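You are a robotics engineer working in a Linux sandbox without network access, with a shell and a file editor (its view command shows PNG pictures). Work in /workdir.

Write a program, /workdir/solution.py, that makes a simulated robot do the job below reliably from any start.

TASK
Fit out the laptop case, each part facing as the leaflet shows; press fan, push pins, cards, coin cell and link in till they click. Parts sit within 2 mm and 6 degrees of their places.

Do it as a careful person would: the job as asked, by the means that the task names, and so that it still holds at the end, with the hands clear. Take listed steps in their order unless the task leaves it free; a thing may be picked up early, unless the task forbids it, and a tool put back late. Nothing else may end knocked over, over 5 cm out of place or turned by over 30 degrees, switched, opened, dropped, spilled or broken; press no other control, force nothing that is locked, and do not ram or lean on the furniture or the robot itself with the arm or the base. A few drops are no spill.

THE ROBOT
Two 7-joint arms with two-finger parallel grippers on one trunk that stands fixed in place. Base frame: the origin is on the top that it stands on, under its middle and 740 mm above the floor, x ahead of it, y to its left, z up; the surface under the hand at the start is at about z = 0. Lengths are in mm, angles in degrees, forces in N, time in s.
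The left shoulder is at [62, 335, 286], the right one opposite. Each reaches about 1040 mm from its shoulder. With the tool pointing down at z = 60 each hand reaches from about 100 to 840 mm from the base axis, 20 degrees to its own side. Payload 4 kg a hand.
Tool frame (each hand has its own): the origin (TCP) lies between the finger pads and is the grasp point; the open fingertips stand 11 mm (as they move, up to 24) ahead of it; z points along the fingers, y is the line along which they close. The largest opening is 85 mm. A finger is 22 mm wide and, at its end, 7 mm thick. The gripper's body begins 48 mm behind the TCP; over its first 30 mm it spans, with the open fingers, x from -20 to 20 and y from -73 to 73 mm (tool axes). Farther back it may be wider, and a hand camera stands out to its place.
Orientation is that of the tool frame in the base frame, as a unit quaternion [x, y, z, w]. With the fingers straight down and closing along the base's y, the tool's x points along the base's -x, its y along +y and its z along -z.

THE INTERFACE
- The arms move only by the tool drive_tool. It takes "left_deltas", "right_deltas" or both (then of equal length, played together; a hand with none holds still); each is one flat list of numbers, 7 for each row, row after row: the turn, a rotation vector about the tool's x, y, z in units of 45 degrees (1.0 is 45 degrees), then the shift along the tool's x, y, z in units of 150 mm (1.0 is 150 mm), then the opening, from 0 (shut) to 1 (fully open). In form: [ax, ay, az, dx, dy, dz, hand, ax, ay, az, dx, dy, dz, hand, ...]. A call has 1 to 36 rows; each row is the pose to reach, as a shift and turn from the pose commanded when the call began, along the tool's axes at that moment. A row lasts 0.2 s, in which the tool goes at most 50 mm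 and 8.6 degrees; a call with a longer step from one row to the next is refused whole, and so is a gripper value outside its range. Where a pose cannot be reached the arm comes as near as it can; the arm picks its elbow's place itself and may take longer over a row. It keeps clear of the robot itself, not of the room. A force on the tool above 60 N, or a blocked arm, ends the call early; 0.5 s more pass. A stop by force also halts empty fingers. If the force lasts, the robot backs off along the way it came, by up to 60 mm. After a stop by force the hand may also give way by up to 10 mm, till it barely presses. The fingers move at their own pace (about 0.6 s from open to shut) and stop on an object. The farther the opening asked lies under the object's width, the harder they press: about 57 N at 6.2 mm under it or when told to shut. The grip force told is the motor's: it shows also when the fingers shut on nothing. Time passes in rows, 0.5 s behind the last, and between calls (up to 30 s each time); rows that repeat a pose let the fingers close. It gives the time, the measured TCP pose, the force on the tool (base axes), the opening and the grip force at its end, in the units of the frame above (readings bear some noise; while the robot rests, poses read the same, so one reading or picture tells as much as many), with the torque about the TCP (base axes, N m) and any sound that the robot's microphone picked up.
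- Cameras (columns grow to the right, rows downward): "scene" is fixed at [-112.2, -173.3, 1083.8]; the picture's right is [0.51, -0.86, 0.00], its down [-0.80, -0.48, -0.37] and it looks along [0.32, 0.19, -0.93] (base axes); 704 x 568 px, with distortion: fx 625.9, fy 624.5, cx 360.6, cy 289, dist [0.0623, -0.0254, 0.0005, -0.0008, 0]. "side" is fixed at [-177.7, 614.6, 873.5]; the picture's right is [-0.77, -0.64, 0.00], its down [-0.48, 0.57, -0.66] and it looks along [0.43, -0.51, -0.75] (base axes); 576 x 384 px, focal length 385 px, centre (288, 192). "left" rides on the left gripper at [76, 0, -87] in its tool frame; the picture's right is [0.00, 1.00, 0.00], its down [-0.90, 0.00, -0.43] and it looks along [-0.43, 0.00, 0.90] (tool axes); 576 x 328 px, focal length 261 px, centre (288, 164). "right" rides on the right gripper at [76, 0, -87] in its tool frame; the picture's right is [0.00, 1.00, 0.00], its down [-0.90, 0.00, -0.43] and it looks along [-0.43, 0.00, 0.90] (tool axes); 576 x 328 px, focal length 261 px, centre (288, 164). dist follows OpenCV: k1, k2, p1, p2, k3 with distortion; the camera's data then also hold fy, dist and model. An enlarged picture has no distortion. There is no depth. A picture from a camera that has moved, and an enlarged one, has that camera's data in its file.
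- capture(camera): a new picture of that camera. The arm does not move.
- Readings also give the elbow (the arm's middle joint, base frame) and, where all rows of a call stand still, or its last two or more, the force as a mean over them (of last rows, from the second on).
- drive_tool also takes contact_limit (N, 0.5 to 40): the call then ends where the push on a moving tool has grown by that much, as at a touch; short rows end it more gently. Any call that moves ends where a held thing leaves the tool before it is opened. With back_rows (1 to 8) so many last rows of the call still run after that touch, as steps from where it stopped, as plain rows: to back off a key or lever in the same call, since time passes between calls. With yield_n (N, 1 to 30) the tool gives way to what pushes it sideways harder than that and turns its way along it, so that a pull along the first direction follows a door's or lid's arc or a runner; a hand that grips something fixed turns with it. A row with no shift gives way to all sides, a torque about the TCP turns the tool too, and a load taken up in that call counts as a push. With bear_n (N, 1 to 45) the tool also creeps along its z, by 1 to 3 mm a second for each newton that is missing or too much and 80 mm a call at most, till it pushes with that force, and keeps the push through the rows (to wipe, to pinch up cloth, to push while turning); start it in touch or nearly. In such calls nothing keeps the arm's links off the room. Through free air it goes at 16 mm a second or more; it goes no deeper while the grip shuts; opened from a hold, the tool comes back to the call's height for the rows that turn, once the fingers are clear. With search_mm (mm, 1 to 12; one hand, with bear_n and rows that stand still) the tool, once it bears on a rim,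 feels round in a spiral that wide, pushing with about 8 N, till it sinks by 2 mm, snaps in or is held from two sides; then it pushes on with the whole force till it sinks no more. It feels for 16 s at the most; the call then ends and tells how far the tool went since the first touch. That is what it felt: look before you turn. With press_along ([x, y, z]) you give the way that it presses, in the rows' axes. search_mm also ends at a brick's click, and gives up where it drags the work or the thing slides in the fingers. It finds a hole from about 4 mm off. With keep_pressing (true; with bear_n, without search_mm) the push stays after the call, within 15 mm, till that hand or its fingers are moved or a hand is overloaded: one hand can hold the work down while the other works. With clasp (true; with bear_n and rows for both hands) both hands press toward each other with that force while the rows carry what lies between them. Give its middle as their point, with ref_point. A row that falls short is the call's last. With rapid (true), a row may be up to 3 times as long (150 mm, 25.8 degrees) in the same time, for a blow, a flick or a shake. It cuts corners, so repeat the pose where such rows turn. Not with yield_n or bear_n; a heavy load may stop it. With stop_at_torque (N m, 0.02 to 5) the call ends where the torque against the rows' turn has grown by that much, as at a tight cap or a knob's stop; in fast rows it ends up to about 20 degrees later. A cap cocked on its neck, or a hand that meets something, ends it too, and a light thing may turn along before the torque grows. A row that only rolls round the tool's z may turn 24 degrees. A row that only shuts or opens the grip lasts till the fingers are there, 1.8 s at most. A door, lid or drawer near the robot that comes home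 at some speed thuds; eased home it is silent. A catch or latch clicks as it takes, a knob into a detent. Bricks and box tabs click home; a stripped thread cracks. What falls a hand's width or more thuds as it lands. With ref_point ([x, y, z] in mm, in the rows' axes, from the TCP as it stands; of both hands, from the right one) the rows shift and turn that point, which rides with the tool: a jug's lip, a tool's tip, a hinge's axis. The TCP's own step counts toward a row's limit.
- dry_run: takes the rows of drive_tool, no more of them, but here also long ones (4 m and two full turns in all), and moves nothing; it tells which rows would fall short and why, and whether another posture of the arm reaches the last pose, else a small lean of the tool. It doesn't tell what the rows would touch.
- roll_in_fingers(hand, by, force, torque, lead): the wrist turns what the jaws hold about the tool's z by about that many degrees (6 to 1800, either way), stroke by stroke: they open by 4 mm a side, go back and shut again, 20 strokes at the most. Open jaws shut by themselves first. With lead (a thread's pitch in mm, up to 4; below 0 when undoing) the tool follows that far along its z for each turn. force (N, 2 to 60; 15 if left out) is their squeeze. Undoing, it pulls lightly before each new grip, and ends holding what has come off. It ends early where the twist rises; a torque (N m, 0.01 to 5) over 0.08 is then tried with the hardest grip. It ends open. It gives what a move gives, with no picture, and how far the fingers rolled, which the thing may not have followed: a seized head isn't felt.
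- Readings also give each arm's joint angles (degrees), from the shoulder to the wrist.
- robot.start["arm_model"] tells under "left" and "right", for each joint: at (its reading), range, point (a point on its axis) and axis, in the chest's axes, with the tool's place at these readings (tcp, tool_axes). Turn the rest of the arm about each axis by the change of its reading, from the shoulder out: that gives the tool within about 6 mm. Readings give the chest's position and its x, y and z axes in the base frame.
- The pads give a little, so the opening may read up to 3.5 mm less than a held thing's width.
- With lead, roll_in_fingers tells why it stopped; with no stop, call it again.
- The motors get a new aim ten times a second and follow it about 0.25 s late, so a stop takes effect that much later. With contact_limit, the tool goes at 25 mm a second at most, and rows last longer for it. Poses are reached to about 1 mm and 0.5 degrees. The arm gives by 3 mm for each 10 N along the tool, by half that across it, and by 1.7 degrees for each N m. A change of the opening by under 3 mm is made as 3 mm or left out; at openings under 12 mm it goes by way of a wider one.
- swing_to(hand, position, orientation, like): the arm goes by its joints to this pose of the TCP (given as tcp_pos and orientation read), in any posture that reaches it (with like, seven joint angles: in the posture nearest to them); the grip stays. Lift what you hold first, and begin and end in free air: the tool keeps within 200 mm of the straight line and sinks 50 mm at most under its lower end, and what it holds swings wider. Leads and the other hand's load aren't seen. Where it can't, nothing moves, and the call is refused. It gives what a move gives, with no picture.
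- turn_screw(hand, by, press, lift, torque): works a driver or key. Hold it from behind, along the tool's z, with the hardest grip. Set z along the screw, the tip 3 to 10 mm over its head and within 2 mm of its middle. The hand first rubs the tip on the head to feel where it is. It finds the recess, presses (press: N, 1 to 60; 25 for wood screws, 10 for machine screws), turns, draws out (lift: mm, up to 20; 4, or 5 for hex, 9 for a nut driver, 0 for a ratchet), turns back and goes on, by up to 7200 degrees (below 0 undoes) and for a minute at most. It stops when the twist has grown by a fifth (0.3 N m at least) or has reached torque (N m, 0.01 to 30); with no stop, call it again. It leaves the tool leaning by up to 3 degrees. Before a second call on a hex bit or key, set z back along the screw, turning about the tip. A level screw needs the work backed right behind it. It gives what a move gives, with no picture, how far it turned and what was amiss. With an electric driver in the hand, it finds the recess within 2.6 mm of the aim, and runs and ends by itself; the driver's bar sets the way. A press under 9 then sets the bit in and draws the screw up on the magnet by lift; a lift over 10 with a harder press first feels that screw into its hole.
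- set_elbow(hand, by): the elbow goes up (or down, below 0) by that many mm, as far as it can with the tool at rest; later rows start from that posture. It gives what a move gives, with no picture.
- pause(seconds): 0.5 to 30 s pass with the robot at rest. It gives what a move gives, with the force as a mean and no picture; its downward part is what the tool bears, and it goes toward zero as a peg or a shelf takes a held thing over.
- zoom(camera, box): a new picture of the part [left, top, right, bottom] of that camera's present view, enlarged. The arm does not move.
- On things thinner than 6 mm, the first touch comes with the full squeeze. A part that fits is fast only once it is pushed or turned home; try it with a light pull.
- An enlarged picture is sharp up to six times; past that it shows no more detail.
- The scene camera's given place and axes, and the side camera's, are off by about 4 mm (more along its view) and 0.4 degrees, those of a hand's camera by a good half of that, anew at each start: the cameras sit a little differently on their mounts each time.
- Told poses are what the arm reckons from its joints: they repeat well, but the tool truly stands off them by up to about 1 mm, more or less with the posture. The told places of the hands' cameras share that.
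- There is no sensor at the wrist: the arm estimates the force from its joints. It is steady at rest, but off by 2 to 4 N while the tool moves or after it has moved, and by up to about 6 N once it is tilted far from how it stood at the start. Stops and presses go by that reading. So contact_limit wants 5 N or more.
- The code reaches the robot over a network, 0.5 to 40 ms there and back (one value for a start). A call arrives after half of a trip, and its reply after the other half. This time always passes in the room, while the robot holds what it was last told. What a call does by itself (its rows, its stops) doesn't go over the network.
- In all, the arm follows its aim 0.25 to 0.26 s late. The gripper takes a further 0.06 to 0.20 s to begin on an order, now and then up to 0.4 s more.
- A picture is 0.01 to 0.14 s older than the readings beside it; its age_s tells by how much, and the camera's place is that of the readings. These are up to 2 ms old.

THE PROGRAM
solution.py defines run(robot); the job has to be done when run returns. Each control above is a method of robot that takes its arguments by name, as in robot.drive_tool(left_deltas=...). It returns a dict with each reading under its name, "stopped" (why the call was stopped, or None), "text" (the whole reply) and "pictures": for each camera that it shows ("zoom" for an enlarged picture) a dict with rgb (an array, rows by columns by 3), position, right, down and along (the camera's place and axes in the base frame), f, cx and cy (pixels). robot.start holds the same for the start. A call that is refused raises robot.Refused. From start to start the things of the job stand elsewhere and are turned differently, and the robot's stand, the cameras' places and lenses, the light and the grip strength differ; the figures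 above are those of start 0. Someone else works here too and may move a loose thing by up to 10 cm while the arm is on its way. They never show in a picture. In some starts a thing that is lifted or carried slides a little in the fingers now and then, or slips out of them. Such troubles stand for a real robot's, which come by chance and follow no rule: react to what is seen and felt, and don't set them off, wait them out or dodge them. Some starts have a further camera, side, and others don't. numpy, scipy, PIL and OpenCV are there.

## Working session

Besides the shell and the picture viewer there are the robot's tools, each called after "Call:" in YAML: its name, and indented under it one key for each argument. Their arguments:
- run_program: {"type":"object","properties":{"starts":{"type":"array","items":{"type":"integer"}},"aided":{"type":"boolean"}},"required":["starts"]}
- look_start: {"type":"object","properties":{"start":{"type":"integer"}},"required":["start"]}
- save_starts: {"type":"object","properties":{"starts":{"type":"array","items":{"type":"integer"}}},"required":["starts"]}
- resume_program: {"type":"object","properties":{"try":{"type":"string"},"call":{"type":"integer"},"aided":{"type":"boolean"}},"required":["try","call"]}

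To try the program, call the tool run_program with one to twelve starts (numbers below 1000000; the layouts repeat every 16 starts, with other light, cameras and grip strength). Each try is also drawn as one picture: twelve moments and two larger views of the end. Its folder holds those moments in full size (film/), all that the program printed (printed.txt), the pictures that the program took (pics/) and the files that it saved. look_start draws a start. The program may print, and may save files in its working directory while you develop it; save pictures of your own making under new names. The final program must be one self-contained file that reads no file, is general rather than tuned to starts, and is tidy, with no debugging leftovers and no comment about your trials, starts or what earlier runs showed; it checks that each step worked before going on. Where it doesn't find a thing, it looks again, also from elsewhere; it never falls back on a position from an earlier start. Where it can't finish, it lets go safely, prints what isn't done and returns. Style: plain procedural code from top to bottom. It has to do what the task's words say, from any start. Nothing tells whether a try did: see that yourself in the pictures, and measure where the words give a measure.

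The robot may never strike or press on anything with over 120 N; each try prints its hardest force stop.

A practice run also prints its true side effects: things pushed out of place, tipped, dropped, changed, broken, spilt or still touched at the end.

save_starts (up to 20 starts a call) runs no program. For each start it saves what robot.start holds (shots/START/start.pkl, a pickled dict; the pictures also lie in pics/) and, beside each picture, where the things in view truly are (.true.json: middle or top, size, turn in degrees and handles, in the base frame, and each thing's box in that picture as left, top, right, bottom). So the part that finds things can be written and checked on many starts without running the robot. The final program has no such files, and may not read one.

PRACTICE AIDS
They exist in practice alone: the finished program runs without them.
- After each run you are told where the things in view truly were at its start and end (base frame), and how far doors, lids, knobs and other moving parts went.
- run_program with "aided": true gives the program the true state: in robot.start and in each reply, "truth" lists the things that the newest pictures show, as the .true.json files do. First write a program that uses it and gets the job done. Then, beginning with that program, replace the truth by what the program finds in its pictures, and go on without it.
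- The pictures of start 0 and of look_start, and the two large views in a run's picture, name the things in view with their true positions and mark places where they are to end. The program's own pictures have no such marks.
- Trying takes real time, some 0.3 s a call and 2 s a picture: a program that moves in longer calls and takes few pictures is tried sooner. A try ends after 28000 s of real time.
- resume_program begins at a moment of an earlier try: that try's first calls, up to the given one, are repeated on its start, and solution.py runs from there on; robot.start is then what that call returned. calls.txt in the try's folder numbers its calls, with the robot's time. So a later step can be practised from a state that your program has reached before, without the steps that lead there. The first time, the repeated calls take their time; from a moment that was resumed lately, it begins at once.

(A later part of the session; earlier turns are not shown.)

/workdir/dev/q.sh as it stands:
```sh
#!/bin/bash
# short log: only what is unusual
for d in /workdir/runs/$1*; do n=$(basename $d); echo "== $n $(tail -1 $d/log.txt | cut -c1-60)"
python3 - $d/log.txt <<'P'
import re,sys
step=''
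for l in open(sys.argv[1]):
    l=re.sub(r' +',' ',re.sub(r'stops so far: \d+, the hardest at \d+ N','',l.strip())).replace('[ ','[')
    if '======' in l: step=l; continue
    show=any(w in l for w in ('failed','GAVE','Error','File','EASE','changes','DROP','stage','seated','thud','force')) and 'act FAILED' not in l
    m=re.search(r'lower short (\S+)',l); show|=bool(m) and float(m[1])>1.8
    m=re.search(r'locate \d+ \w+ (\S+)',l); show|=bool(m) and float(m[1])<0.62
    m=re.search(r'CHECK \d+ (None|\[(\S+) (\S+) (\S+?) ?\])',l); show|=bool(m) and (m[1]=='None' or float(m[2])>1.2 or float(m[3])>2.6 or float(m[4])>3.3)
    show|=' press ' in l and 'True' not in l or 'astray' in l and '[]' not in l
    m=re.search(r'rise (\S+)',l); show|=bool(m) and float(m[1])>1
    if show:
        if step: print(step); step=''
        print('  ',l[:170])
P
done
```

```bash
cd /workdir; bash dev/q.sh 021_start22 | head -60;  bash dev/q.sh 021_start23 | head -90
```

```text
== 021_start22 
   [17] failed: the arm took another posture
[257] ====== 2 hinge
   [299] PLAN right tilt 15 cost 14.16 (1, 0, True) rise 0.0 spread 8.0 ('stage', array([109., 171.]))
[365] ====== 3 hinge
   [394] PLAN left tilt 30 cost 17.33 (0, 0, True) rise 0.0 spread 8.0 ('stage', array([109., 171.]))
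[662] ====== 8 pin
   [723] EASE short 1.12 [0.33 0.3 ] [-1.9 -3.3 4.2]
[761] ====== 9 pin
   [833] EASE short 3.04 [0.11 -0.74] [-2.9 3.8 8.8]
   [841] EASE short 2.08 [0.39 -0.2 ] [-1.2 2.4 5.8]
   [848] EASE short 1.93 [-0.32 -0.04] [-1.7 3.4 6.7]
   [856] EASE short 2.47 [0.37 -0.12] [-2.2 2.1 6.8]
   [864] EASE short 2.96 [0.49 -0.8 ] [-1.8 1.1 6.4]
   [871] EASE short 2.32 [0.17 -0.31] [-3.2 4.4 6.7]
   [877] EASE short 2.98 [0.52 -0.07] [0.6 2.9 7.3]
   [878] failed: the part did not go into its seat
   [941] EASE short 4.63 [0.36 0.03] [-1.9 -5. 7. ]
   [948] EASE short 5.44 [0.58 0.06] [-2.8 -3.2 7.8]
   [953] EASE short 4.96 [0.66 0.13] [-1.1 -2.3 4.8]
   [960] EASE short 4.14 [0.04 0.4 ] [-3.2 -4.9 5.7]
   [967] EASE short 4.25 [0.35 0.21] [-1.7 -3.8 9. ]
   [974] EASE short 4.3 [0.19 0.57] [-2.2 -4. 9.6]
   [983] EASE short 3.78 [0.6 0.35] [-0.9 -3. 9.1]
   [984] failed: the part did not go into its seat
   [1032] EASE short 4.4 [0.51 0.08] [-1.2 -3.8 7.4]
   [1040] EASE short 4.26 [0.39 0.66] [-1.5 -3.9 5.9]
   [1046] EASE short 4.26 [0.82 0.41] [-1. -2.8 5.5]
   [1052] EASE short 4.18 [0.42 0.19] [-1.3 -4.9 5.9]
   [1059] EASE short 3.77 [0.97 0.26] [-2.4 -3.6 6. ]
   [1065] EASE short 5.08 [0.37 0.35] [-1.8 -4.6 6.7]
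   [1072] EASE short 4.29 [0.75 0.19] [-2.9 -3.7 5.9]
   [1073] failed: the part did not go into its seat
   [1120] EASE short 4.95 [0.21 0.22] [-2.1 -3. 7.5]
   [1127] EASE short 5.12 [0.13 -0.05] [-1.7 -3.9 7. ]
   [1135] EASE short 3.21 [0.62 0.48] [-1.6 -2.8 7.2]
   [1142] EASE short 3.84 [0.42 0.54] [-2.3 -2.3 6.9]
   [1150] EASE short 3.82 [0.08 0.58] [-1.4 -2.2 8.1]
   [1157] EASE short 4.12 [0.31 0.13] [-0.4 -3.8 6.1]
   [1164] EASE short 4.15 [0.18 -0.33] [-2.7 -4.3 5.8]
   [1164] failed: the part did not go into its seat
   [1211] EASE short 4.73 [0.55 -0.23] [-3.2 -4.3 7.7]
   [1220] EASE short 4.11 [0.59 0.18] [-2.3 -4.1 7.7]
   [1230] EASE short 4.28 [0.08 0.46] [-2.9 -3.5 10.5]
   [1239] EASE short 4.37 [0.76 0.4 ] [-3.5 -5.1 9.4]
   [1247] EASE short 4.29 [0.46 0.29] [-1.9 -4.9 8.4]
   [1253] EASE short 5.0 [0.76 0.19] [-1.4 -4.2 7.7]
   [1261] EASE short 5.26 [0.17 0.52] [-3.2 -5.7 9. ]
   [1262] failed: the part did not go into its seat
   [1309] EASE short 4.01 [0.16 0.82] [-2.5 -5.3 7.9]
   [1315] EASE short 5.15 [0.45 0.22] [-3.3 -5.8 9.3]
   [1321] EASE short 4.91 [-0.27 0.56] [-4.8 -6.4 10.1]
   [1328] EASE short 3.47 [0.08 -0.17] [-2.9 -7. 7.8]
   [1338] EASE short 3.92 [0.57 -0.09] [-3.2 -4.4 8. ]
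   [1344] EASE short 4.8 [-0.13 0.58] [-1.5 -3.6 6.5]
   [1349] EASE short 4.69 [0.52 0.25] [-3.5 -4.2 9.5]
   [1350] failed: the part did not go into its seat
   [1396] EASE short 4.07 [0.15 -0.37] [-2.5 -4.3 7.4]
   [1403] EASE short 3.67 [0.21 0.28] [-2.5 -5. 6. ]
   [1412] EASE short 4.25 [0.85 -0.26] [-1.7 -3.8 7.6]
== 021_start23 
[254] ====== 2 hinge
   [268] PLAN left tilt 33 cost 16.37 (0, 0, True) rise 0.0 spread 8.0 ('stage', array([111., 218.]))
[354] ====== 3 hinge
   [388] failed: the part cannot be lined up
[444] ====== 4 port
   [482] lower short 2.03 lat [-0.09 0.03] F [1.0, -1.7, 5.8] False
   [487] lower short 2.09 lat [-0.05 0.34] F [-1.1, -1.1, 6.8] False
[567] ====== 6 fan
   [739] failed: no fan was found within reach
   [907] failed: no fan was found within reach
   [1075] failed: no fan was found within reach
   [1244] failed: no fan was found within reach
   [1413] failed: no fan was found within reach
   [1581] failed: no fan was found within reach
   [1749] failed: no fan was found within reach
   [1919] failed: no fan was found within reach
   [2087] failed: no fan was found within reach
   [2254] failed: no fan was found within reach
   [2254] GAVE UP 6
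[2308] ====== 8 pin
   [2363] EASE short 1.24 [0.24 0.58] [-0.5 -1.5 5.9]
   [2392] drive_tool [368.18 157.77 50. ] [0.5, -0.6, -1.1] stopped in row 1 (left hand): the force on the tool passed its limit at 60 N (the readings are from after the sto
[2394] ====== 9 pin
   [2444] EASE short 4.88 [0.66 0.05] [2.4 2. 13. ]
   [2451] EASE short 4.36 [0.79 -0.06] [2.6 0.7 14.7]
   [2458] EASE short 4.2 [0.56 0.49] [1.7 1.7 12. ]
   [2464] EASE short 4.92 [0.08 0.35] [0.3 2.1 12. ]
   [2470] EASE short 4.88 [0.63 0.56] [1.2 0.7 13.1]
   [2476] EASE short 4.7 [0.76 0.38] [2.1 1.4 12.4]
   [2484] EASE short 3.98 [0.35 -0.07] [0.5 2.5 12.4]
   [2485] failed: the part did not go into its seat
   [2530] EASE short 5.01 [0.2 0.49] [1.6 3. 11.4]
   [2536] EASE short 4.48 [0.46 0.63] [1.3 0.6 12.6]
   [2542] EASE short 4.42 [0.25 -0.22] [1.1 1.5 9.9]
   [2547] EASE short 5.08 [0.81 0.34] [1.4 1.7 10.7]
   [2553] EASE short 4.16 [0.51 0.15] [0.6 0.4 10.9]
   [2558] EASE short 5.28 [0.05 0.6 ] [0.1 2. 11.9]
   [2564] EASE short 4.38 [0.65 0.07] [2.2 1.4 11.5]
   [2565] failed: the part did not go into its seat
   File "solution.py", line 1930, in run
   File "solution.py", line 1774, in run
   File "solution.py", line 1764, in fit_out
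   File "solution.py", line 1915, in do_step
say('======', k, STEPS[k][0]); dump(k); r = _do_step(k, seated)
   File "solution.py", line 1737, in do_step
   File "solution.py", line 1920, in tried
   File "solution.py", line 1730, in attempt
   File "solution.py", line 1703, in fit_part
   File "solution.py", line 1911, in set_in
   File "solution.py", line 1565, in set_in
   File "solution.py", line 568, in travel
   File "solution.py", line 1853, in swing
   File "solution.py", line 477, in swing
   File "solution.py", line 1798, in g
   File "solution.py", line 1879, in _count
   if r['clock'] > BUDGET: raise RuntimeError('out of time')
   RuntimeError: out of time
```

```bash
cd /workdir; ls; wc -l src/*.py; ls runs | tail -30; cat src/a_head.py src/b_shapes.py
```

```text
dev
pics
runs
shots
solution.py
src
start0
   96 src/a_head.py
  202 src/b_shapes.py
  321 src/c_arm.py
  131 src/d_see.py
  181 src/e_find.py
  260 src/f_plan.py
  214 src/g_look.py
  301 src/h_job.py
   77 src/i_run.py
 1783 total
007_start0
008_start0
008_start5
009_start4
009_start5
010_start0
010_start10
010_start2
010_start3
010_start4
010_start5
011_start3
012_start3
013_start13
014_start13
015_start3
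016_start3
017_start0
017_start10
018_start10
019_start0
019_start10
019_start4
020_start0
021_start17
021_start18
021_start19
021_start21
021_start22
021_start23
"""Fits out the laptop case in the leaflet's order, guided by the hand cameras.

Every thing is a small model of convex bodies. Models are found in overview pictures, fitted to the edges
of close pictures, and then picked, set on their seats, pressed and checked one after the other.
Lengths are in mm and angles in degrees; poses are 4 x 4 matrices in the base frame.
"""
from itertools import islice, product

import cv2
import numpy as np
from numpy.linalg import inv, norm
from scipy.sparse.csgraph import dijkstra
from scipy.spatial import ConvexHull
from scipy.spatial.transform import Rotation

S = {}
SIDE = {'left': 1, 'right': -1}
OTHER = {'left': 'right', 'right': 'left'}


class Failed(Exception):
    """A step did not work; the caller looks again and tries anew."""


class Refusal(Failed):
    """The robot would not take an order."""


# ---------------------------------------------------------------- poses

def turn(axis, degrees=1.0):
    return cv2.Rodrigues(np.asarray(axis, float) * np.radians(degrees))[0]


def rotvec(R):
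    return Rotation.from_matrix(R).as_rotvec(degrees=True)


def frame(R=np.eye(3), p=(0, 0, 0)):
    T = np.eye(4)
    T[:3, :3], T[:3, 3] = R, p
    return T


def shift(x, y, z):
    return frame(p=(x, y, z))


def rx(a):
    return frame(turn((1, 0, 0), a))


def ry(a):
    return frame(turn((0, 1, 0), a))


def rz(a):
    return frame(turn((0, 0, 1), a))


def apply(T, P):
    return np.asarray(P, float) @ T[:3, :3].T + T[:3, 3]


def gap(A, B):
    """The shift and the turn that lead from pose A to pose B, in A's axes."""
    D = inv(A) @ B
    return np.r_[D[:3, 3], rotvec(D[:3, :3])]


def nudge(d):
    return frame(turn(d[3:]), d[:3])


def unit(v):
    return v / (norm(v, axis=-1, keepdims=True) + 1e-9)


def heading(v):
    return np.degrees(np.arctan2(v[1], v[0]))


def lean(T):
    """How far a pose's z is from upright."""
    return np.degrees(np.arccos(np.clip(T[2, 2], -1, 1)))


def raised(T, by):
    return shift(0, 0, by) @ T


def pointing(yaw, tilt=0.0):
    """A tool that points down with its camera toward yaw; a tilt above 0 swings the fingers toward the camera."""
    return rz(yaw) @ ry(-tilt) @ rx(180)


# ---------------------------------------------------------------- models

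def solid(points, colour, crisp=True):
    """A convex body with its planes and edges. Only a crisp body shows edges inside its outline."""
    points = np.asarray(points, float)
    hull = ConvexHull(points)
    planes, face = np.unique(hull.equations.round(4) + 0.0, axis=0, return_inverse=True)
    edges = []
    for i, (corners, neighbours) in enumerate(zip(hull.simplices, hull.neighbors)):
        for k, j in enumerate(neighbours):
            if i < j and face[i] != face[j]:
                one, other = planes[face[i], :3], planes[face[j], :3]
                edges.append([*points[np.delete(corners, k)].ravel(), *one, *other, crisp and one @ other < 0.75])
    return dict(points=points, planes=planes, edges=np.array(edges), colour=colour)


def oblong(x, y, w, d):
    return np.array([(-w, -d), (w, -d), (w, d), (-w, d)]) / 2 + (x, y)


def circle(x, y, r, n=24):
    a = np.arange(n) * 2 * np.pi / n
    return np.c_[np.cos(a), np.sin(a)] * r * (1 + 3.3 / n ** 2) + (x, y)


def rounded(w, d, radii):
    """An oblong with its corners rounded, counterclockwise from the upper right one."""
    corners = []
    for k, (corner, r) in enumerate(zip(((1, 1), (-1, 1), (-1, -1), (1, -1)), radii)):
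        a = np.radians(90 * k + np.linspace(0, 90, 5))
        corners.append(np.multiply(corner, (w / 2 - r, d / 2 - r)) + r * np.c_[np.cos(a), np.sin(a)])
    return np.vstack(corners)


def level(outline, z):
    return np.c_[outline, np.full(len(outline), z)]


def prism(outline, z0, z1, colour):
    return solid(np.r_[level(outline, z0), level(outline, z1)], colour)


def level_rings(rings, n):
    return np.vstack([level(circle(0, 0, r, n), z) for r, z in rings])


def lathed(x, y, rings, colour, n=24):
    return solid(level_rings(rings, n) + (x, y, 0), colour, False)


def box(x, y, w, d, z0, z1, colour, bevel=0.0):
    if not bevel:
        return prism(oblong(x, y, w, d), z0, z1, colour)
    b = 2 * bevel
    rings = [(w - b, d - b, z) for z in (z0, z1)]
    rings += [(w - u, d - v, z) for u, v in ((0, b), (b, 0)) for z in (z0 + bevel, z1 - bevel)]
    return solid(np.vstack([level(oblong(x, y, u, v), z) for u, v, z in rings]), colour, False)


def mark(outline, z, colour):
    """A print, or the rim of a hole, on a level face."""
    points, up = level(outline, z), np.tile((0, 0, 1, 0, 0, 1, 1), (len(outline), 1))
    return dict(prism(outline, z - 0.2, z + 0.01, colour), edges=np.c_[points, np.roll(points, 1, 0), up])


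def lug(x, y, facing, length, z0, z1, colour):
    """A chamfered guide whose inner face is at (x, y) and looks along the given angle."""
    side = [(0, z0), (-2, z0), (-2, z1), (-1.2, z1), (0, z1 - 1.6)]
    points = [(u, v, z) for u, z in side for v in (-length / 2, length / 2)]
    return solid(apply(shift(x, y, 0) @ rz(facing), points), colour)


def corner_lugs(x, y, w, d, play, inset, length, z0, z1, colour):
    lugs = []
    for u in (-1, 1):
        for v in (-1, 1):
            lugs.append(lug(x + u * (w / 2 + play), y + v * (d / 2 - inset), 90 + 90 * u, length, z0, z1, colour))
            lugs.append(lug(x + u * (w / 2 - inset), y + v * (d / 2 + play), -90 * v, length, z0, z1, colour))
    return lugs


def peg(x, y, top):
    return lathed(x, y, ((1.6, FLOOR), (1.6, top - 2), (0.6, top)), 'dark', 12)


def model(solids):
    joined = {key: np.vstack([s[key] for s in solids]) for key in ('points', 'planes', 'edges')}
    return dict(joined, solids=solids, first=np.cumsum([0] + [len(s['planes']) for s in solids[:-1]]))


FLOOR, BOARD = 11.0, 13.5


def case_solids():
    """The case in its jig: x to the right and y upward as in the leaflet, z from the bench."""
    s = [box(0, 0.7, 347, 238.6, 0, 8, 'orange'), box(0, 1, 316, 210, 8, FLOOR, 'grey'), box(0, 36, 176, 126, FLOOR, BOARD, 'dark')]
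    for y in (75, 29):
        s += [mark(oblong(18, y, 65.8, 27.8), 15.3, 'dark'), box(18, y + 17.25, 55.7, 3.5, BOARD, 15.8, 'white')]
        s += corner_lugs(18, y, 68, 30, 0.25, 3, 5.1, BOARD, 18.1, 'white')
    s += [mark(oblong(8, -11, 77.8, 19.8), 15.3, 'dark'), box(50.45, -11, 4, 10, BOARD, 15.8, 'white')]
    s += corner_lugs(8, -11, 80, 22, 0.25, 3, 5.1, BOARD, 18.1, 'white')
    s += [prism(circle(-62, -5, 9.5), BOARD, 15.5, 'white')]
    s += [box(-58, 61, 23.9, 23.9, BOARD, 16.85, 'green'), mark(oblong(-58, 61, 12.1, 10.1), 16.95, 'metal')]
    s += [box(81.5, 9, 12, 12, 14.7, 16.5, 'white'), lug(73.7, 9, 0, 8.1, 14.7, 19.3, 'white')]
    s += [box(125, y, 39.7, d, FLOOR, 12.7, 'grey') for y, d in ((65, 7.7), (25, 19.6), (-7, 7.7))]
    s += [peg(110, y, 19.1) for y in (65, -7)]
    s += corner_lugs(-124.05, 19, 52, 52, 0.4, 4.5, 8, FLOOR, 16, 'grey')
    s += corner_lugs(0, -65, 84, 40, 0.35, 3.5, 6, FLOOR, 13.45, 'grey')
    for u in (-1, 1):
        s += [prism(circle(-58, 61 + 23 * u, 5.05), BOARD, 17, 'yellow'), mark(circle(-58, 61 + 23 * u, 2.3), 17, 'dark')]
        s += [lug(-58, 61 + 30.35 * u, -90 * u, 10.1, BOARD, 20.05, 'white')]
        s += [lug(79.5, 9 + 7.3 * u, -90 * u, 6.1, 14.7, 19.3, 'white'), lug(-140.05, 61 + 8.5 * u, -90 * u, 8, FLOOR, 16, 'grey')]
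        s += [peg(u * x, y, 18.7) for x, y in ((135, 88.5), (109, 88.5), (134, -37), (134, -93))]
        s += [box(72 * u, -65, 11.7, 39.7, FLOOR, 14.3, 'grey'), lug(98.5 * u, -81, 90 + 90 * u, 14, FLOOR, 19, 'grey')]
        s += [box(158 * u, 1, 4, 208, 8, 20, 'dark', 0.6), box(0, 0.85 + 105.35 * u, 320.2, 4, 8, 20, 'dark', 0.6)]
        for v in (-1, 1):
            s += [lug(-62 + 7.25 * u, -5 + 7.25 * v, heading((-u, -v)), 5, BOARD, 17.8, 'white')]
            s += [lug(-58 + 16.35 * u, 61 + 25 * v, 90 + 90 * u, 6.1, BOARD, 20.05, 'white')]
            s += [lug(84 * u, -65 + 27.5 * v, -90 * v, 14, FLOOR, 19, 'grey')]
            s += [box(165 * u, 0.8 + 94.2 * v, 6.55, 26.1, 8, 15.05, 'white'), box(146.5 * u, 0.8 + 113.2 * v, 26.1, 6.55, 8, 15.05, 'white')]
    return s


def port_solids():
    s = [box(0, 0, 44, 84, 0, 1.6, 'green'), box(-7, 11.2, 19.9, 27.9, 1.6, 3.7, 'dark'), box(-7, 28.5, 10, 3.5, 1.6, 4.1, 'white')]
    s += corner_lugs(-7, 11.2, 22, 30, 0.3, 3, 5.1, 1.6, 6.55, 'white')
    s += [box(-14.5, -20, 12, 12, 1.6, 3.8, 'white'), lug(-6.7, -20, 180, 8.1, 1.6, 6.6, 'white')]
    s += [lug(-12.5, -20 + 7.3 * v, -90 * v, 6.1, 1.6, 6.6, 'white') for v in (-1, 1)]
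    s += [box(16.2, y, 11.9, 13.8, 1.6, 7.4, 'metal') for y in (-26.4, 0, 26.4)]
    return s + [mark(circle(-15, y, 2.05), 1.6, 'hole') for y in (-36, 36)]


SHAPES = {name: model(solids) for name, solids in dict(
    case=case_solids(),
    port=port_solids(),
    leaflet=[solid(apply(rx(59.3), box(0, 149, 424, 298, -2, 0, 'white')['points']), 'white', False)],
    stand=[lathed(0, 0, ((44, 0), (44, 70)), 'dark', 12), box(-25, 0, 190, 54, 70, 95, 'dark')]
    + [lathed(55, y, ((44, 0), (44, 280)), 'white', 12) for y in (-330, 330)],
    speaker=[box(0, 0, 21.9, 44, 0, 8.9, 'black', 1.2), mark(oblong(0, 0, 14.1, 28.1), 9.1, 'metal'),
             mark(oblong(0, 0, 8, 20), 9.12, 'black')]
    + [s for y in (-28, 28) for s in (prism(circle(0, y, 6.2), 0, 4, 'blue'), mark(circle(0, y, 2), 4, 'hole'))],
    hinge=[box(0, 3.5, 39.6, 17.8, 0, 2, 'metal', 0.3), box(0, 1.2, 13.9, 13.1, 2, 8.6, 'metal'),
           solid([(x, y, z) for x in (-19.9, 19.9) for y, z in circle(9.85, 5, 3.5)], 'dark')]
    + [mark(circle(x, 0, 2.35), 2, 'hole') for x in (-13, 13)],
    touchpad=[box(0, 0, 84, 40, 0, 1.6, 'blue'), box(0, 0, 6, 24, 1.6, 3.4, 'white')]
    + [box(x, 0, 14.1, 14.1, 1.6, 2.9, 'dark') for x in (-18, 18)],
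    fan=[prism(rounded(52, 52, (1, 1, 5, 5)), 0, 8.8, 'black'), mark(oblong(0, 23.45, 50, 5), 9, 'yellow'),
         mark(circle(0, -2.05, 7.85), 9.1, 'metal')],
    sink=[box(0, 0, 31.6, 59.8, 0, 2, 'metal', 0.3), mark(oblong(0, 0, 26.1, 26.1), 2.1, 'orange'),
          box(-40.1, 0, 104.1, 10, 2.4, 5.7, 'orange', 0.8), box(-66, 0, 51.7, 15.8, -5.9, 2.4, 'orange')]
    + [mark(circle(0, y, 2.8), 2, 'hole') for y in (-23, 23)],
    pin=[solid(apply(ry(90), level_rings(((5.5, 0), (5.5, 7.3), (4.7, 8)), 24)), 'white'),
         solid(apply(ry(90), level_rings(((2, 0), (2, -4.2), (1, -5.6)), 16)), 'white', False)],
    memory=[box(0, 0, 68, 30, 0, 1.6, 'green'), mark(oblong(-0.2, 13.35, 65.3, 3.2), 1.6, 'yellow')]
    + [box(x, -1.95, 12, 16, 1.6, 4.1, 'dark') for x in (-24, -8, 8, 24)],
    coin=[lathed(0, 0, ((9.6, 0), (9.9, 0.3), (9.9, 2.9), (9.6, 3.2)), 'metal', 32),
          mark(oblong(0, 0, 8, 1.7), 3.2, 'dark'), mark(oblong(0, 0, 1.7, 8), 3.2, 'dark')],
    storage=[box(0, 0, 80.1, 22, 0, 1.6, 'red'), mark(oblong(38.2, 0.2, 3.5, 19.2), 1.6, 'yellow'),
             box(20, 0, 14, 14, 1.6, 3.9, 'dark'), box(-13.55, 0, 38.1, 15.1, 1.6, 4.1, 'white')],
    link=[box(0, 0, 44, 13.9, 0, 3.3, 'orange')] + [box(x, 0, 12, 11.9, 3.3, 5.6, 'black') for x in (-14.5, 14.5)],
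    radio=[box(0, 0, 22.1, 30, 0, 1.6, 'blue'), mark(oblong(-0.2, 13.35, 19.3, 3.2), 1.6, 'yellow'),
           box(0, -2.85, 19, 21, 1.6, 4.1, 'metal')],
    battery=[box(0, 0, 195.9, 53.6, 0, 6, 'black', 0.6), box(107, 17.4, 5.6, 9.7, 1.4, 5, 'white'),
             mark(oblong(64.1, 18.4, 60, 15.9), 6.3, 'black')]
    + [mark(oblong(x, -7.3, 87.6, 38.4), 6, 'metal') for x in (-51.05, 51.05)]).items()}


def tip_z(opening):
    """How far the fingertips stand ahead of the TCP."""
    return np.sqrt(57.49 ** 2 - (opening / 2 - 5.7) ** 2) - 33.0


def finger_solids(opening):
    """In the tool's frame: the two layers of each finger's pad, and last the two links that carry them."""
    outline = rounded(22, 37.5, (6, 6, 0.5, 0.5)) + (0, tip_z(opening) - 18.75)
    layers = [(s * (opening / 2 + a), s * (opening / 2 + b)) for a, b in ((0, 1.55), (1.55, 6.6)) for s in (-1, 1)]
    pads = [solid([(x, y, z) for x, z in outline for y in ys], 'dark') for ys in layers]
    return pads + [box(0, s * (opening / 2 + 15), 30, 34, -70, tip_z(opening) - 33, 'dark') for s in (-1, 1)]


def crossings(shape, points, eye):
    """For each point and each body: where the line from the point (0) to the eye (1) enters and leaves it."""
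    planes = shape['planes'].astype(np.float32)
    at_point = np.float32(points) @ planes[:, :3].T + planes[:, 3] + 0.06
    slope = np.float32(eye - points) @ planes[:, :3].T
    t = -at_point / np.where(np.abs(slope) < 1e-6, 1e-6, slope)
    enter = np.maximum.reduceat(np.where(slope < -1e-6, t, 0), shape['first'], axis=1).clip(0)
    leave = np.minimum.reduceat(np.where(slope < -1e-6, 1, t), shape['first'], axis=1)
    return enter, leave


def hidden(shape, T, points, eye):
    enter, leave = crossings(shape, apply(inv(T), points), apply(inv(T), eye))
    return (enter < leave).any(1)


def distances(shape, T, points):
    """How far each point is from a shape at the least; below 0 inside it."""
    beyond = apply(inv(T), points) @ shape['planes'][:, :3].T + shape['planes'][:, 3]
    return np.maximum.reduceat(beyond, shape['first'], axis=1).min(1)
```

```bash
cd /workdir; cat src/c_arm.py src/d_see.py
```

```text
# ---------------------------------------------------------------- the arms

CAMERA = frame(np.array([[0, -0.9029, -0.4299], [1, 0, 0], [0, -0.4299, 0.9029]]), (76.0, 0.0, -87.0))
HAND_BALLS = np.array([(0, -50, -58, 24), (0, 0, -62, 22), (0, 50, -58, 24), (0, -25, -100, 34), (0, 25, -100, 34),
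                       (0, 0, -130, 42), (0, 0, -180, 46), (84, 0, -98, 34), (58, -25, -168, 30), (58, 25, -168, 30)], float)
STAND_BALLS = np.array([(0, 0, 10, 52), (0, 0, 50, 45), (45, 0, 85, 36), (0, 0, 90, 38), (-50, 0, 85, 40), (-95, 0, 85, 40)]
                       + [(-0.28 * z + 22, 0, z, 30) for z in range(130, 900, 45)]
                       + [(55, y, z, 58) for y in (-330, 330) for z in range(10, 320, 50)], float)
CLUTTER = 31.0
NOTHING = np.zeros((0, 3))


def act(name, **arguments):
    try:
        S['now'] = {**S['now'], **getattr(S['robot'], name)(**arguments)}
    except S['robot'].Refused as refusal:
        raise Refusal(f'{name} was refused: {refusal}')
    S['clicked'] |= any(line.startswith('heard') and ('snap' in line or 'click' in line) for line in S['now']['text'].split('\n'))
    return S['now']


def tool(hand):
    """The tool's pose, brought in line with the place that the hand's camera told last."""
    return frame(Rotation.from_quat(S['now'][hand + '_orientation']).as_matrix(), S['now'][hand + '_tcp_pos'] + S['bias'][hand])


def force(hand):
    return np.array(S['now'][hand + '_contact_force'], float)


def joints(hand):
    return np.array(S['now'][hand + '_joint angles'], float)


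def opening(hand):
    return S['now'][hand + '_opening']


def shoulder(hand):
    return np.array([60.0, 330.0 * SIDE[hand], 286.0])


def forward(hand, q):
    """The tool's pose, and each joint's place and axis, at these joint angles."""
    arm = S['arm'][hand]
    R, p, points, axes = np.eye(3), S['chest'], [], []
    for at, point, axis, angle in zip(arm['at'], arm['point'], arm['axis'], q):
        points.append(R @ point + p)
        axes.append(R @ axis)
        R = R @ turn(axis, angle - at)
        p = points[-1] - R @ point
    return frame(R @ arm['tool_axes'].T, R @ arm['tcp'] + p), np.array(points), np.array(axes)


def posture(hand, T):
    """Joint angles for a pose with the elbow up, or None where it is out of reach or near a joint's end."""
    wrist = apply(T, (0, 0, -310)) - shoulder(hand)
    if not 248 < norm(wrist) < 715:
        return None
    bend = np.degrees(np.arccos((norm(wrist) ** 2 - 421 ** 2 - 314 ** 2) / (2 * 421 * 314)))
    rise = np.degrees(np.arctan2(norm(wrist[:2]), wrist[2]) - np.arcsin(314 * np.sin(np.radians(bend)) / norm(wrist)))
    q = np.array([-SIDE[hand] * heading(wrist), rise, 0, bend, 0, 0, 0])
    at, _, axes = forward(hand, q)
    basis = np.c_[np.cross(axes[5], axes[4]), axes[5], axes[4]]
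    q[4:] = Rotation.from_matrix(basis.T @ T[:3, :3] @ at[:3, :3].T @ basis).as_euler('ZYZ', degrees=True)
    if abs(q[4]) > 90:
        q[4:] = q[4] + 180, -q[5], q[6] + 180
    for _ in range(8):
        at, points, axes = forward(hand, q)
        miss = np.r_[(T[:3, 3] - at[:3, 3]) / 300, cv2.Rodrigues(T[:3, :3] @ at[:3, :3].T)[0].ravel()]
        if np.abs(miss).max() < 5e-3:
            q, limits = (q + 180) % 360 - 180, S['arm'][hand]['range']
            return q if min((q - limits[:, 0]).min(), (limits[:, 1] - q).min()) > 1.5 and abs(q[6]) < 168 else None
        J = np.c_[np.cross(axes, at[:3, 3] - points) / 300, axes].T * (1, 1, 0.1, 1, 1, 1, 1)
        q = q + np.degrees(J.T @ np.linalg.solve(J @ J.T + 1e-3 * np.eye(6), miss)) * (1, 1, 0.1, 1, 1, 1, 1)
    return None


def hand_balls(T, width=30.0, load=NOTHING):
    """Balls (x, y, z, radius) that hold the hand's body, then the fingers, then the corners of what they hold."""
    fingers = [(x, y * (width / 2 + 3), z, 5) for x in (-7, 7) for y in (-1, 1) for z in (tip_z(width) - 5, -10)]
    local = np.r_[HAND_BALLS, fingers, level(load, 0)]
    return np.c_[apply(T, local[:, :3]), local[:, 3]]


def arm_balls(hand, q, width=30.0, load=NOTHING):
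    """Balls that hold the arm from above the shoulder, and then those of the hand."""
    T, points, _ = forward(hand, q)
    links = np.r_[np.linspace(points[1], points[3], 7)[4:], np.linspace(points[3], points[5], 6)[1:],
                  np.linspace(points[5], points[6], 4)[1:3]]
    return np.r_[level(links, 50), hand_balls(T, width, load)]


def bottom(balls):
    return (balls[:, 2] - balls[:, 3]).min()


def room_for(hand, balls):
    """The least room between these balls and the walls, the leaflet, the robot's stand and the parked arm."""
    P, r = balls[:, :3], balls[:, 3]
    other_base = [(55, -330 * SIDE[hand], z, 70 + 20 * (z > 200)) for z in range(10, 320, 50)]
    fixed = np.r_[STAND_BALLS + (0, 0, 0, 6), other_base, S['parked'][OTHER[hand]] + (0, 0, 0, 25)]
    room = [(norm(P[:, None] - fixed[:, :3], axis=2) - fixed[:, 3]).min(1),
            S['bench'][1, 0] - P[:, 0], P[:, 1] - S['bench'][0, 1] + 30, S['bench'][1, 1] + 30 - P[:, 1]]
    if S['leaflet'] is not None:
        x, y, z = apply(inv(S['leaflet']), P).T
        room.append(np.max([np.abs(x) - 212, -y, 0.51 * z - 0.86 * y, z - 258], axis=0) - 4)
    return (np.min(room, axis=0) - r).min()


def reachable(hand, poses, width=30.0, load=NOTHING, room=0.0):
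    """Whether the arm has room at all these poses and takes them in one and the same way."""
    postures = []
    for T in poses:
        q = posture(hand, T)
        if q is None or any(hand == other and norm(gap(T, U)[:3]) < 70 and norm(gap(T, U)[3:]) < 35 for other, U in S['barred']):
            return False
        balls = arm_balls(hand, q, width, load)
        if room_for(hand, balls) < room or bottom(balls[:len(balls) - len(load) - 8]) < 14:
            return False
        postures.append(q)
    return np.ptp(postures, axis=0).max() < 75


def drive(hand, poses, grip=None, **options):
    """Plays poses as rows of one call; grip is the opening to ask for, in mm. Tells why it was stopped, if it was."""
    S['grip'][hand] = S['grip'][hand] if grip is None else float(np.clip(grip / 85, 0, 1))
    steps = [gap(aim(hand), pose).round(4) for pose in poses]
    rows = [float(v) for d in steps for v in (*(d[3:] / 45), *(d[:3] / 150), S['grip'][hand])]
    act('drive_tool', **{hand + '_deltas': rows}, **options)
    note_aim(hand, poses[-1])
    return S['now']['stopped']


def aim(hand):
    """The pose that the hand was last told to take; rows count from it."""
    return shift(*S['bias'][hand]) @ S['aim'][hand]


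def note_aim(hand, T):
    given_up = S['now']['stopped'] or 'now the measured' in S['now']['text']
    S['aim'][hand] = shift(*-S['bias'][hand]) @ (tool(hand) if given_up else T)


def trim_aim(hand):
    """A hand in free air stands near its aim, so the reading corrects what the aim is thought to be."""
    d = gap(aim(hand), tool(hand))
    S['aim'][hand] = S['aim'][hand] @ nudge(d * (1 if norm(d[:3]) > 1.2 else 0.4))


def move(hand, T, grip=None, step=30.0, **options):
    """Goes straight to a pose."""
    A = aim(hand)
    d = gap(A, T)
    n = int(np.clip(max(norm(d[:3]) / step, norm(d[3:]) / 6) + 1, 1, 35))
    return drive(hand, [A @ nudge(d * min(k / n, 1)) for k in range(1, n + 2)], grip, **options)


def set_fingers(hand, width):
    drive(hand, [aim(hand)] * 4, width)


def holding(hand):
    return S['now'][hand + '_gripper_force'] > 4 and opening(hand) > 3


def sweep(one, other):
    """The largest turn of a joint between two postures; the last joint counts less."""
    return (np.abs(other - one) * (1, 1, 1, 1, 1, 1, 0.4)).max(-1)


def swing(hand, T, q):
    """Goes by the joints, in stretches short enough to be taken as they are."""
    stretches = np.linspace(joints(hand), q, int(sweep(joints(hand), q) / 50) + 2)
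    for before, like in zip(stretches, stretches[1:]):
        if sweep(joints(hand), before) > 8:
            raise Refusal('the arm took another posture')
        pose = T if sweep(like, q) < 0.01 else forward(hand, like)[0]
        act('swing_to', hand=hand, position=(pose[:3, 3] - S['bias'][hand]).tolist(), like=like.tolist(),
            orientation=Rotation.from_matrix(pose[:3, :3]).as_quat().tolist())
        note_aim(hand, pose)
        if S['now']['stopped']:
            raise Failed('stopped on the way')


def lifted(hand, T, load):
    """A pose raised until the hand and its load pass over all that lies on the bench."""
    return raised(T, max(CLUTTER + 4 - bottom(hand_balls(T, opening(hand), load)), 0))


def folded(hand, angle):
    """A pose high above the arm's base, from which the arm can turn any way."""
    return shift(*shoulder(hand)) @ rz(angle) @ shift(190, 0, 170) @ pointing(0)


def stations(hand, end, load):
    """Poses through which a way to a pose may lead: at places between, turned in ways between, low and high."""
    start, middle = tool(hand), shoulder(hand) * (1, 1, 0)
    A, B = start[:3, 3], end[:3, 3]
    turns = [forward(hand, q)[0] for q in np.linspace(joints(hand), posture(hand, end), 4)]
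    turns += [pointing(heading(T[:, 1]) + 90) for T in (start, end)]
    places = [*np.linspace(A, B, 4), middle + (230, -130 * SIDE[hand], 0), middle + (200, -270 * SIDE[hand], 0)]
    places += [middle + 250 * unit((P - middle) * (1, 1, 0)) for P in (A, B)]
    drawn_in = [folded(hand, heading(P - middle)) for P in (A, B)] + [raised(T, up) for T in (start, end) for up in (45, 150)]
    return drawn_in + [raised(lifted(hand, frame(T[:3, :3], place * (1, 1, 0)), load), up)
                       for T, place, up in product(turns, places, (0, 15, 90, 260))]


def toll(hand, one, other, load):
    """What a swing costs: its time, and more where there is little room or a load is carried high."""
    postures = np.linspace(one, other, int(sweep(one, other) / 3) + 3)[1:]
    room, highs = 25, []
    for q in np.r_[postures[len(postures) // 2:], postures[:len(postures) // 2]]:
        balls = arm_balls(hand, q, opening(hand), load)
        room = min(room, room_for(hand, balls))
        if room < 0 or bottom(balls) < CLUTTER:
            return np.inf
        highs.append(bottom(balls[-len(load):]) - CLUTTER if len(load) else 0)
    return (1.5 + sweep(one, other) / 25) * (1 + np.mean(highs) / 20) + (25 - room) / 5


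def route(hand, end, load, refused):
    """A cheap clear way to a pose as a list of (pose, joint angles), or None.
    Swings are tried only as they come up; the longer that takes, the more the tried ones are preferred."""
    stops = [(None, joints(hand)), (end, posture(hand, end))]
    if stops[1][1] is None:
        return None
    if not refused and toll(hand, stops[0][1], stops[1][1], load) < 4.5 + sweep(stops[0][1], stops[1][1]) / 20:
        return stops[1:]
    for T in stations(hand, end, load):
        q = posture(hand, T)
        if q is not None and min(sweep(q, other) for _, other in stops) > 1.5 and toll(hand, q, q, load) < np.inf:
            stops.append((T, q))
    Q = np.array([q for _, q in stops])
    high = np.array([bottom(arm_balls(hand, q, 30, load)[-len(load):]) - CLUTTER if len(load) else 0 for q in Q]).clip(0)
    costs = (1.5 + sweep(Q[:, None], Q) / 25) * (1 + (high[:, None] + high) / 40)
    for one, other in refused:
        costs[np.ix_(sweep(Q, one) < 12, sweep(Q, other) < 12)] = np.inf
    known = np.zeros(costs.shape, bool)
    while known.sum() < 2500:
        doubt = np.where(known, 1, 1 + (known.sum() / 500) ** 2)
        before, way = dijkstra(costs * doubt, indices=0, return_predecessors=True)[1], [1]
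        while way[0] > 0:
            way.insert(0, before[way[0]])
        if way[0] < 0:
            return None
        if known[way[:-1], way[1:]].all():
            return [stops[k] for k in way[1:]]
        for i, j in zip(way, way[1:]):
            if not known[i, j]:
                costs[i, j], known[i, j] = toll(hand, Q[i], Q[j], load), True
    return None


def travel(hand, T, load=NOTHING):
    """Goes to a pose: up, across and down, with the other arm parked."""
    if not S['idle'][OTHER[hand]]:
        park(OTHER[hand])
    S['idle'][hand] = False
    start, refused = lifted(hand, aim(hand), load), []
    if start[2, 3] > aim(hand)[2, 3] + 1 and move(hand, start, step=12):
        raise Failed('stopped on the way up')
    while True:
        way = route(hand, lifted(hand, T, load), load, refused) if len(refused) < 5 else None
        if way is None:
            S['barred'].append((hand, T))
            raise Failed('there is no clear way')
        try:
            for pose, q in way:
                swing(hand, pose, q)
                if sweep(joints(hand), q) > 8 and pose is not way[-1][0]:
                    raise Refusal('the arm took another posture')
            break
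        except Refusal:
            refused.append((joints(hand), q))
    if norm(gap(aim(hand), T)) > 1 and move(hand, T, step=12):
        raise Failed('stopped on the way down')
    if norm(gap(tool(hand), T)) > 6:
        S['barred'].append((hand, T))
        raise Failed('the arm fell short')


def parking(hand):
    """The folded pose that is turned as far outward as the walls allow."""
    for angle in (90, 70, 50, 30, 10, -10):
        T = folded(hand, SIDE[hand] * angle)
        P = arm_balls(hand, posture(hand, T))
        if (SIDE[hand] * (P[:, 1] - S['bench'][int(hand == 'left'), 1]) + P[:, 3]).max() < 0:
            break
    return T


def park(hand):
    other, S['idle'][OTHER[hand]] = S['idle'][OTHER[hand]], True
    try:
        travel(hand, parking(hand))
    finally:
        S['idle'][OTHER[hand]] = other
    S['idle'][hand] = True


def set_bench(corners):
    """Notes the bench's least and greatest x and y, and where the arms then park."""
    S['bench'] = np.array(corners, float)
    S['parked'] = {hand: arm_balls(hand, posture(hand, parking(hand))) for hand in SIDE}
    S['idle'] = {hand: norm(gap(tool(hand), parking(hand))) < 10 for hand in SIDE}


def wake(robot):
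    arms = {hand: {key: np.array(value, float) for key, value in robot.start['arm_model'][hand].items()} for hand in SIDE}
    for arm in arms.values():
        arm['axis'] = unit(arm['axis'])
    S.clear()
    S.update(robot=robot, now=robot.start, arm=arms, chest=np.array(robot.start['chest position'], float), leaflet=None,
             case=None, grip=dict.fromkeys(SIDE, 1.0), fix=dict.fromkeys(SIDE, np.eye(4)), bias=dict.fromkeys(SIDE, np.zeros(3)),
             white={}, views=[], things=[], doubted=[], barred=[], missed=[], placed={}, load=None, clicked=False,
             latched=set(), random=np.random.default_rng(0))
    S['aim'] = {hand: tool(hand) for hand in SIDE}
    set_bench([(-100, -430), (650, 430)])


# ---------------------------------------------------------------- pictures and fitting

def project(view, P):
    c = (P - view['T'][:3, 3]) @ view['T'][:3, :3]
    return c[..., :2] / np.maximum(c[..., 2:], 1) * view['f'] + view['c']


def inside(view, uv, margin=3):
    return ((uv > margin) & (uv < np.array(view['rgb'].shape[1::-1]) - 1 - margin)).all(-1)


def sample(image, uv):
    uv = np.float32(uv)
    return cv2.remap(image, uv[..., 0], uv[..., 1], cv2.INTER_LINEAR, borderMode=cv2.BORDER_REPLICATE)


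def in_case():
    """The case and what has been put in: (shape, pose in the case's frame)."""
    return [(SHAPES['case'], np.eye(4))] + [(SHAPES[STEPS[k][0]], T) for k, T in S['placed'].items()]


def scenery():
    """What is known to stand about and may hide things: (shape, pose)."""
    leaflet = [] if S['leaflet'] is None else [(SHAPES['leaflet'], S['leaflet'])]
    return leaflet + ([] if S['case'] is None else [(shape, S['case'] @ T) for shape, T in in_case()])


def make_view(hand, picture):
    camera = frame(Rotation.from_matrix(np.c_[picture['right'], picture['down'], picture['along']]).as_matrix(), picture['position'])
    at, rgb = camera @ inv(CAMERA), cv2.GaussianBlur(np.float32(picture['rgb']), (0, 0), 0.8)
    S['bias'][hand] = at[:3, 3] - S['now'][hand + '_tcp_pos']
    trim_aim(hand)
    return dict(T=camera @ S['fix'][hand], f=picture['f'], c=np.array([picture['cx'], picture['cy']]) - 0.5, hand=hand, tool=at,
                rgb=rgb, changed=np.ones(rgb.shape[:2], np.float32), grain=max(0.75 * np.median(np.abs(rgb[::3, 2:] - rgb[::3, :-2])), 0.3),
                blockers=[(model(finger_solids(opening(hand))), at)] + scenery())


def zoom(hand, middle, half_width):
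    half = np.clip(half_width, 48, 288) * np.array([1, 164 / 288])
    middle = np.clip(middle, half, (576, 328) - half)
    box_ = [float(v) for v in (*(middle - half), *(middle + half))]
    return make_view(hand, act('zoom', camera=hand, box=box_)['pictures']['zoom'])


def look(hand, points, margin=8.0):
    """The most enlarged picture that holds these points, with a margin in mm."""
    camera = dict(T=tool(hand) @ CAMERA @ S['fix'][hand], f=261.4, c=np.array([288, 164]))
    uv = np.clip(project(camera, points), 0, (576, 328))
    half = np.ptp(uv, axis=0) / 2 + margin * camera['f'] / norm(points.mean(0) - camera['T'][:3, 3])
    return zoom(hand, (uv.min(0) + uv.max(0)) / 2, max(half[0], half[1] * 288 / 164))


def edge_points(shape, eye, spacing):
    """Points on those edges of a shape that show toward the eye, and the edges' directions, in the shape's frame."""
    e = shape['edges']
    to_eye = eye - e[:, :3]
    one, other = (e[:, 6:9] * to_eye).sum(1) > 0, (e[:, 9:12] * to_eye).sum(1) > 0
    shown = np.flatnonzero((one != other) | (one & other & (e[:, 12] > 0)))
    along = e[shown, 3:6] - e[shown, :3]
    length = norm(np.cross(along, unit(to_eye[shown])), axis=1) + 1e-9
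    ends = np.cumsum(length)
    at = np.arange(spacing / 2, ends[-1], spacing)
    k = np.searchsorted(ends, at)
    return e[shown[k], 3:6] - along[k] * ((ends[k] - at) / length[k])[:, None], unit(along[k])


def seen_points(shape, T, view, most=900):
    eye = view['T'][:3, 3]
    spacing = 4 * max(norm(apply(T, shape['points'].mean(0)) - eye), 100) / view['f']
    points, along = edge_points(shape, apply(inv(T), eye), spacing)
    keep = np.flatnonzero(inside(view, project(view, apply(T, points)), 6))
    keep = keep[np.linspace(0, len(keep) - 1, min(len(keep), most)).astype(int)]
    for other, pose in [(shape, T)] + [b for b in view['blockers'] if b[0] is not shape]:
        keep = keep[~hidden(other, pose, apply(T, points[keep]), eye)] if len(keep) else keep
    return points[keep], along[keep]


def find_edges(view, P, along, reach):
    """Looks across each projected edge for the likeliest step in colour: normals, offsets in pixels and weights."""
    uv = project(view, P)
    tangent = unit(project(view, P + 0.1 * along) - uv)
    normal = tangent[:, ::-1] * (1, -1)
    t = np.arange(-np.ceil(2.5 * reach) - 2, np.ceil(2.5 * reach) + 2.1, 0.5)
    across = uv[:, None] + t[:, None] * normal[:, None]
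    profile = sum(sample(view['rgb'], across + side * tangent[:, None]) for side in (-2, 0, 2)) / 3
    step = norm(profile[:, 4:] - profile[:, :-4], axis=2) / 3.46
    mid, t = step[:, 1:-1], t[3:-3]
    strength = mid ** 2 / (mid ** 2 + (3 * view['grain'] + 0.5) ** 2) * (mid / (mid + 10)) ** 0.3
    strength *= (mid >= step[:, :-2]) & (mid > step[:, 2:])
    k, rows = (strength * np.exp(-0.5 * (t / reach) ** 2)).argmax(1), np.arange(len(P))
    a, b, c = step[rows, k], step[rows, k + 1], step[rows, k + 2]
    offset = t[k] + 0.25 * np.clip((c - a) / np.maximum(2 * b - a - c, 1e-6), -1, 1)
    return normal, offset, strength[rows, k] * inside(view, uv)


def pixel_rates(view, P, normal):
    """How far each point's picture moves along its normal for a shift of the point by 1 mm along x, y and z."""
    R = view['T'][:3, :3]
    c = (P - view['T'][:3, 3]) @ R
    return (np.c_[normal, -(normal * c[:, :2]).sum(1) / c[:, 2]] * view['f'] / c[:, 2:]) @ R.T


def fit(shape, T, views, spread, reach=1.5, prior=None):
    """Refines a shape's pose until its edges lie on the pictures' edges.

    spread: how far it may stray from the prior (3 shifts, 3 turns); reach: the first search width in mm.
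    Gives the pose and the share of its edges that each picture bears out."""
    prior = T if prior is None else prior
    stiffness = 1 / np.asarray(spread, float) ** 2
    for n, width in enumerate(np.r_[reach, reach, np.geomspace(reach, 0.15, 6), 0.15]):
        if n % 3 == 0:
            samples = [seen_points(shape, T, view) for view in views]
        H, g, shares = np.diag(stiffness), stiffness * gap(T, prior), []
        for view, (points, along) in zip(views, samples):
            if len(points) < 12:
                shares.append(0.0)
                continue
            P = apply(T, points)
            scale = view['f'] / norm(P.mean(0) - view['T'][:3, 3])
            pixels = max(width * scale, 1.0)
            normal, offset, weight = find_edges(view, P, along @ T[:3, :3].T, pixels)
            shares.append(float(np.mean(np.minimum(weight / 0.5, 1) * (np.abs(offset) < max(1.0, 0.3 * scale)))))
            rate = pixel_rates(view, P, normal) @ T[:3, :3]
            J = np.c_[rate, np.radians(np.cross(points, rate))]
            weight = weight / (1 + (offset / pixels) ** 2) ** 2
            weight = weight * min(1.0, 20 / (weight.sum() + 1e-9)) / max(0.7, 0.2 * scale) ** 2
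            H, g = H + J.T @ (J * weight[:, None]), g + J.T @ (weight * offset)
        T = T @ nudge(np.linalg.solve(H, g))
    return T, np.array(shares)
```

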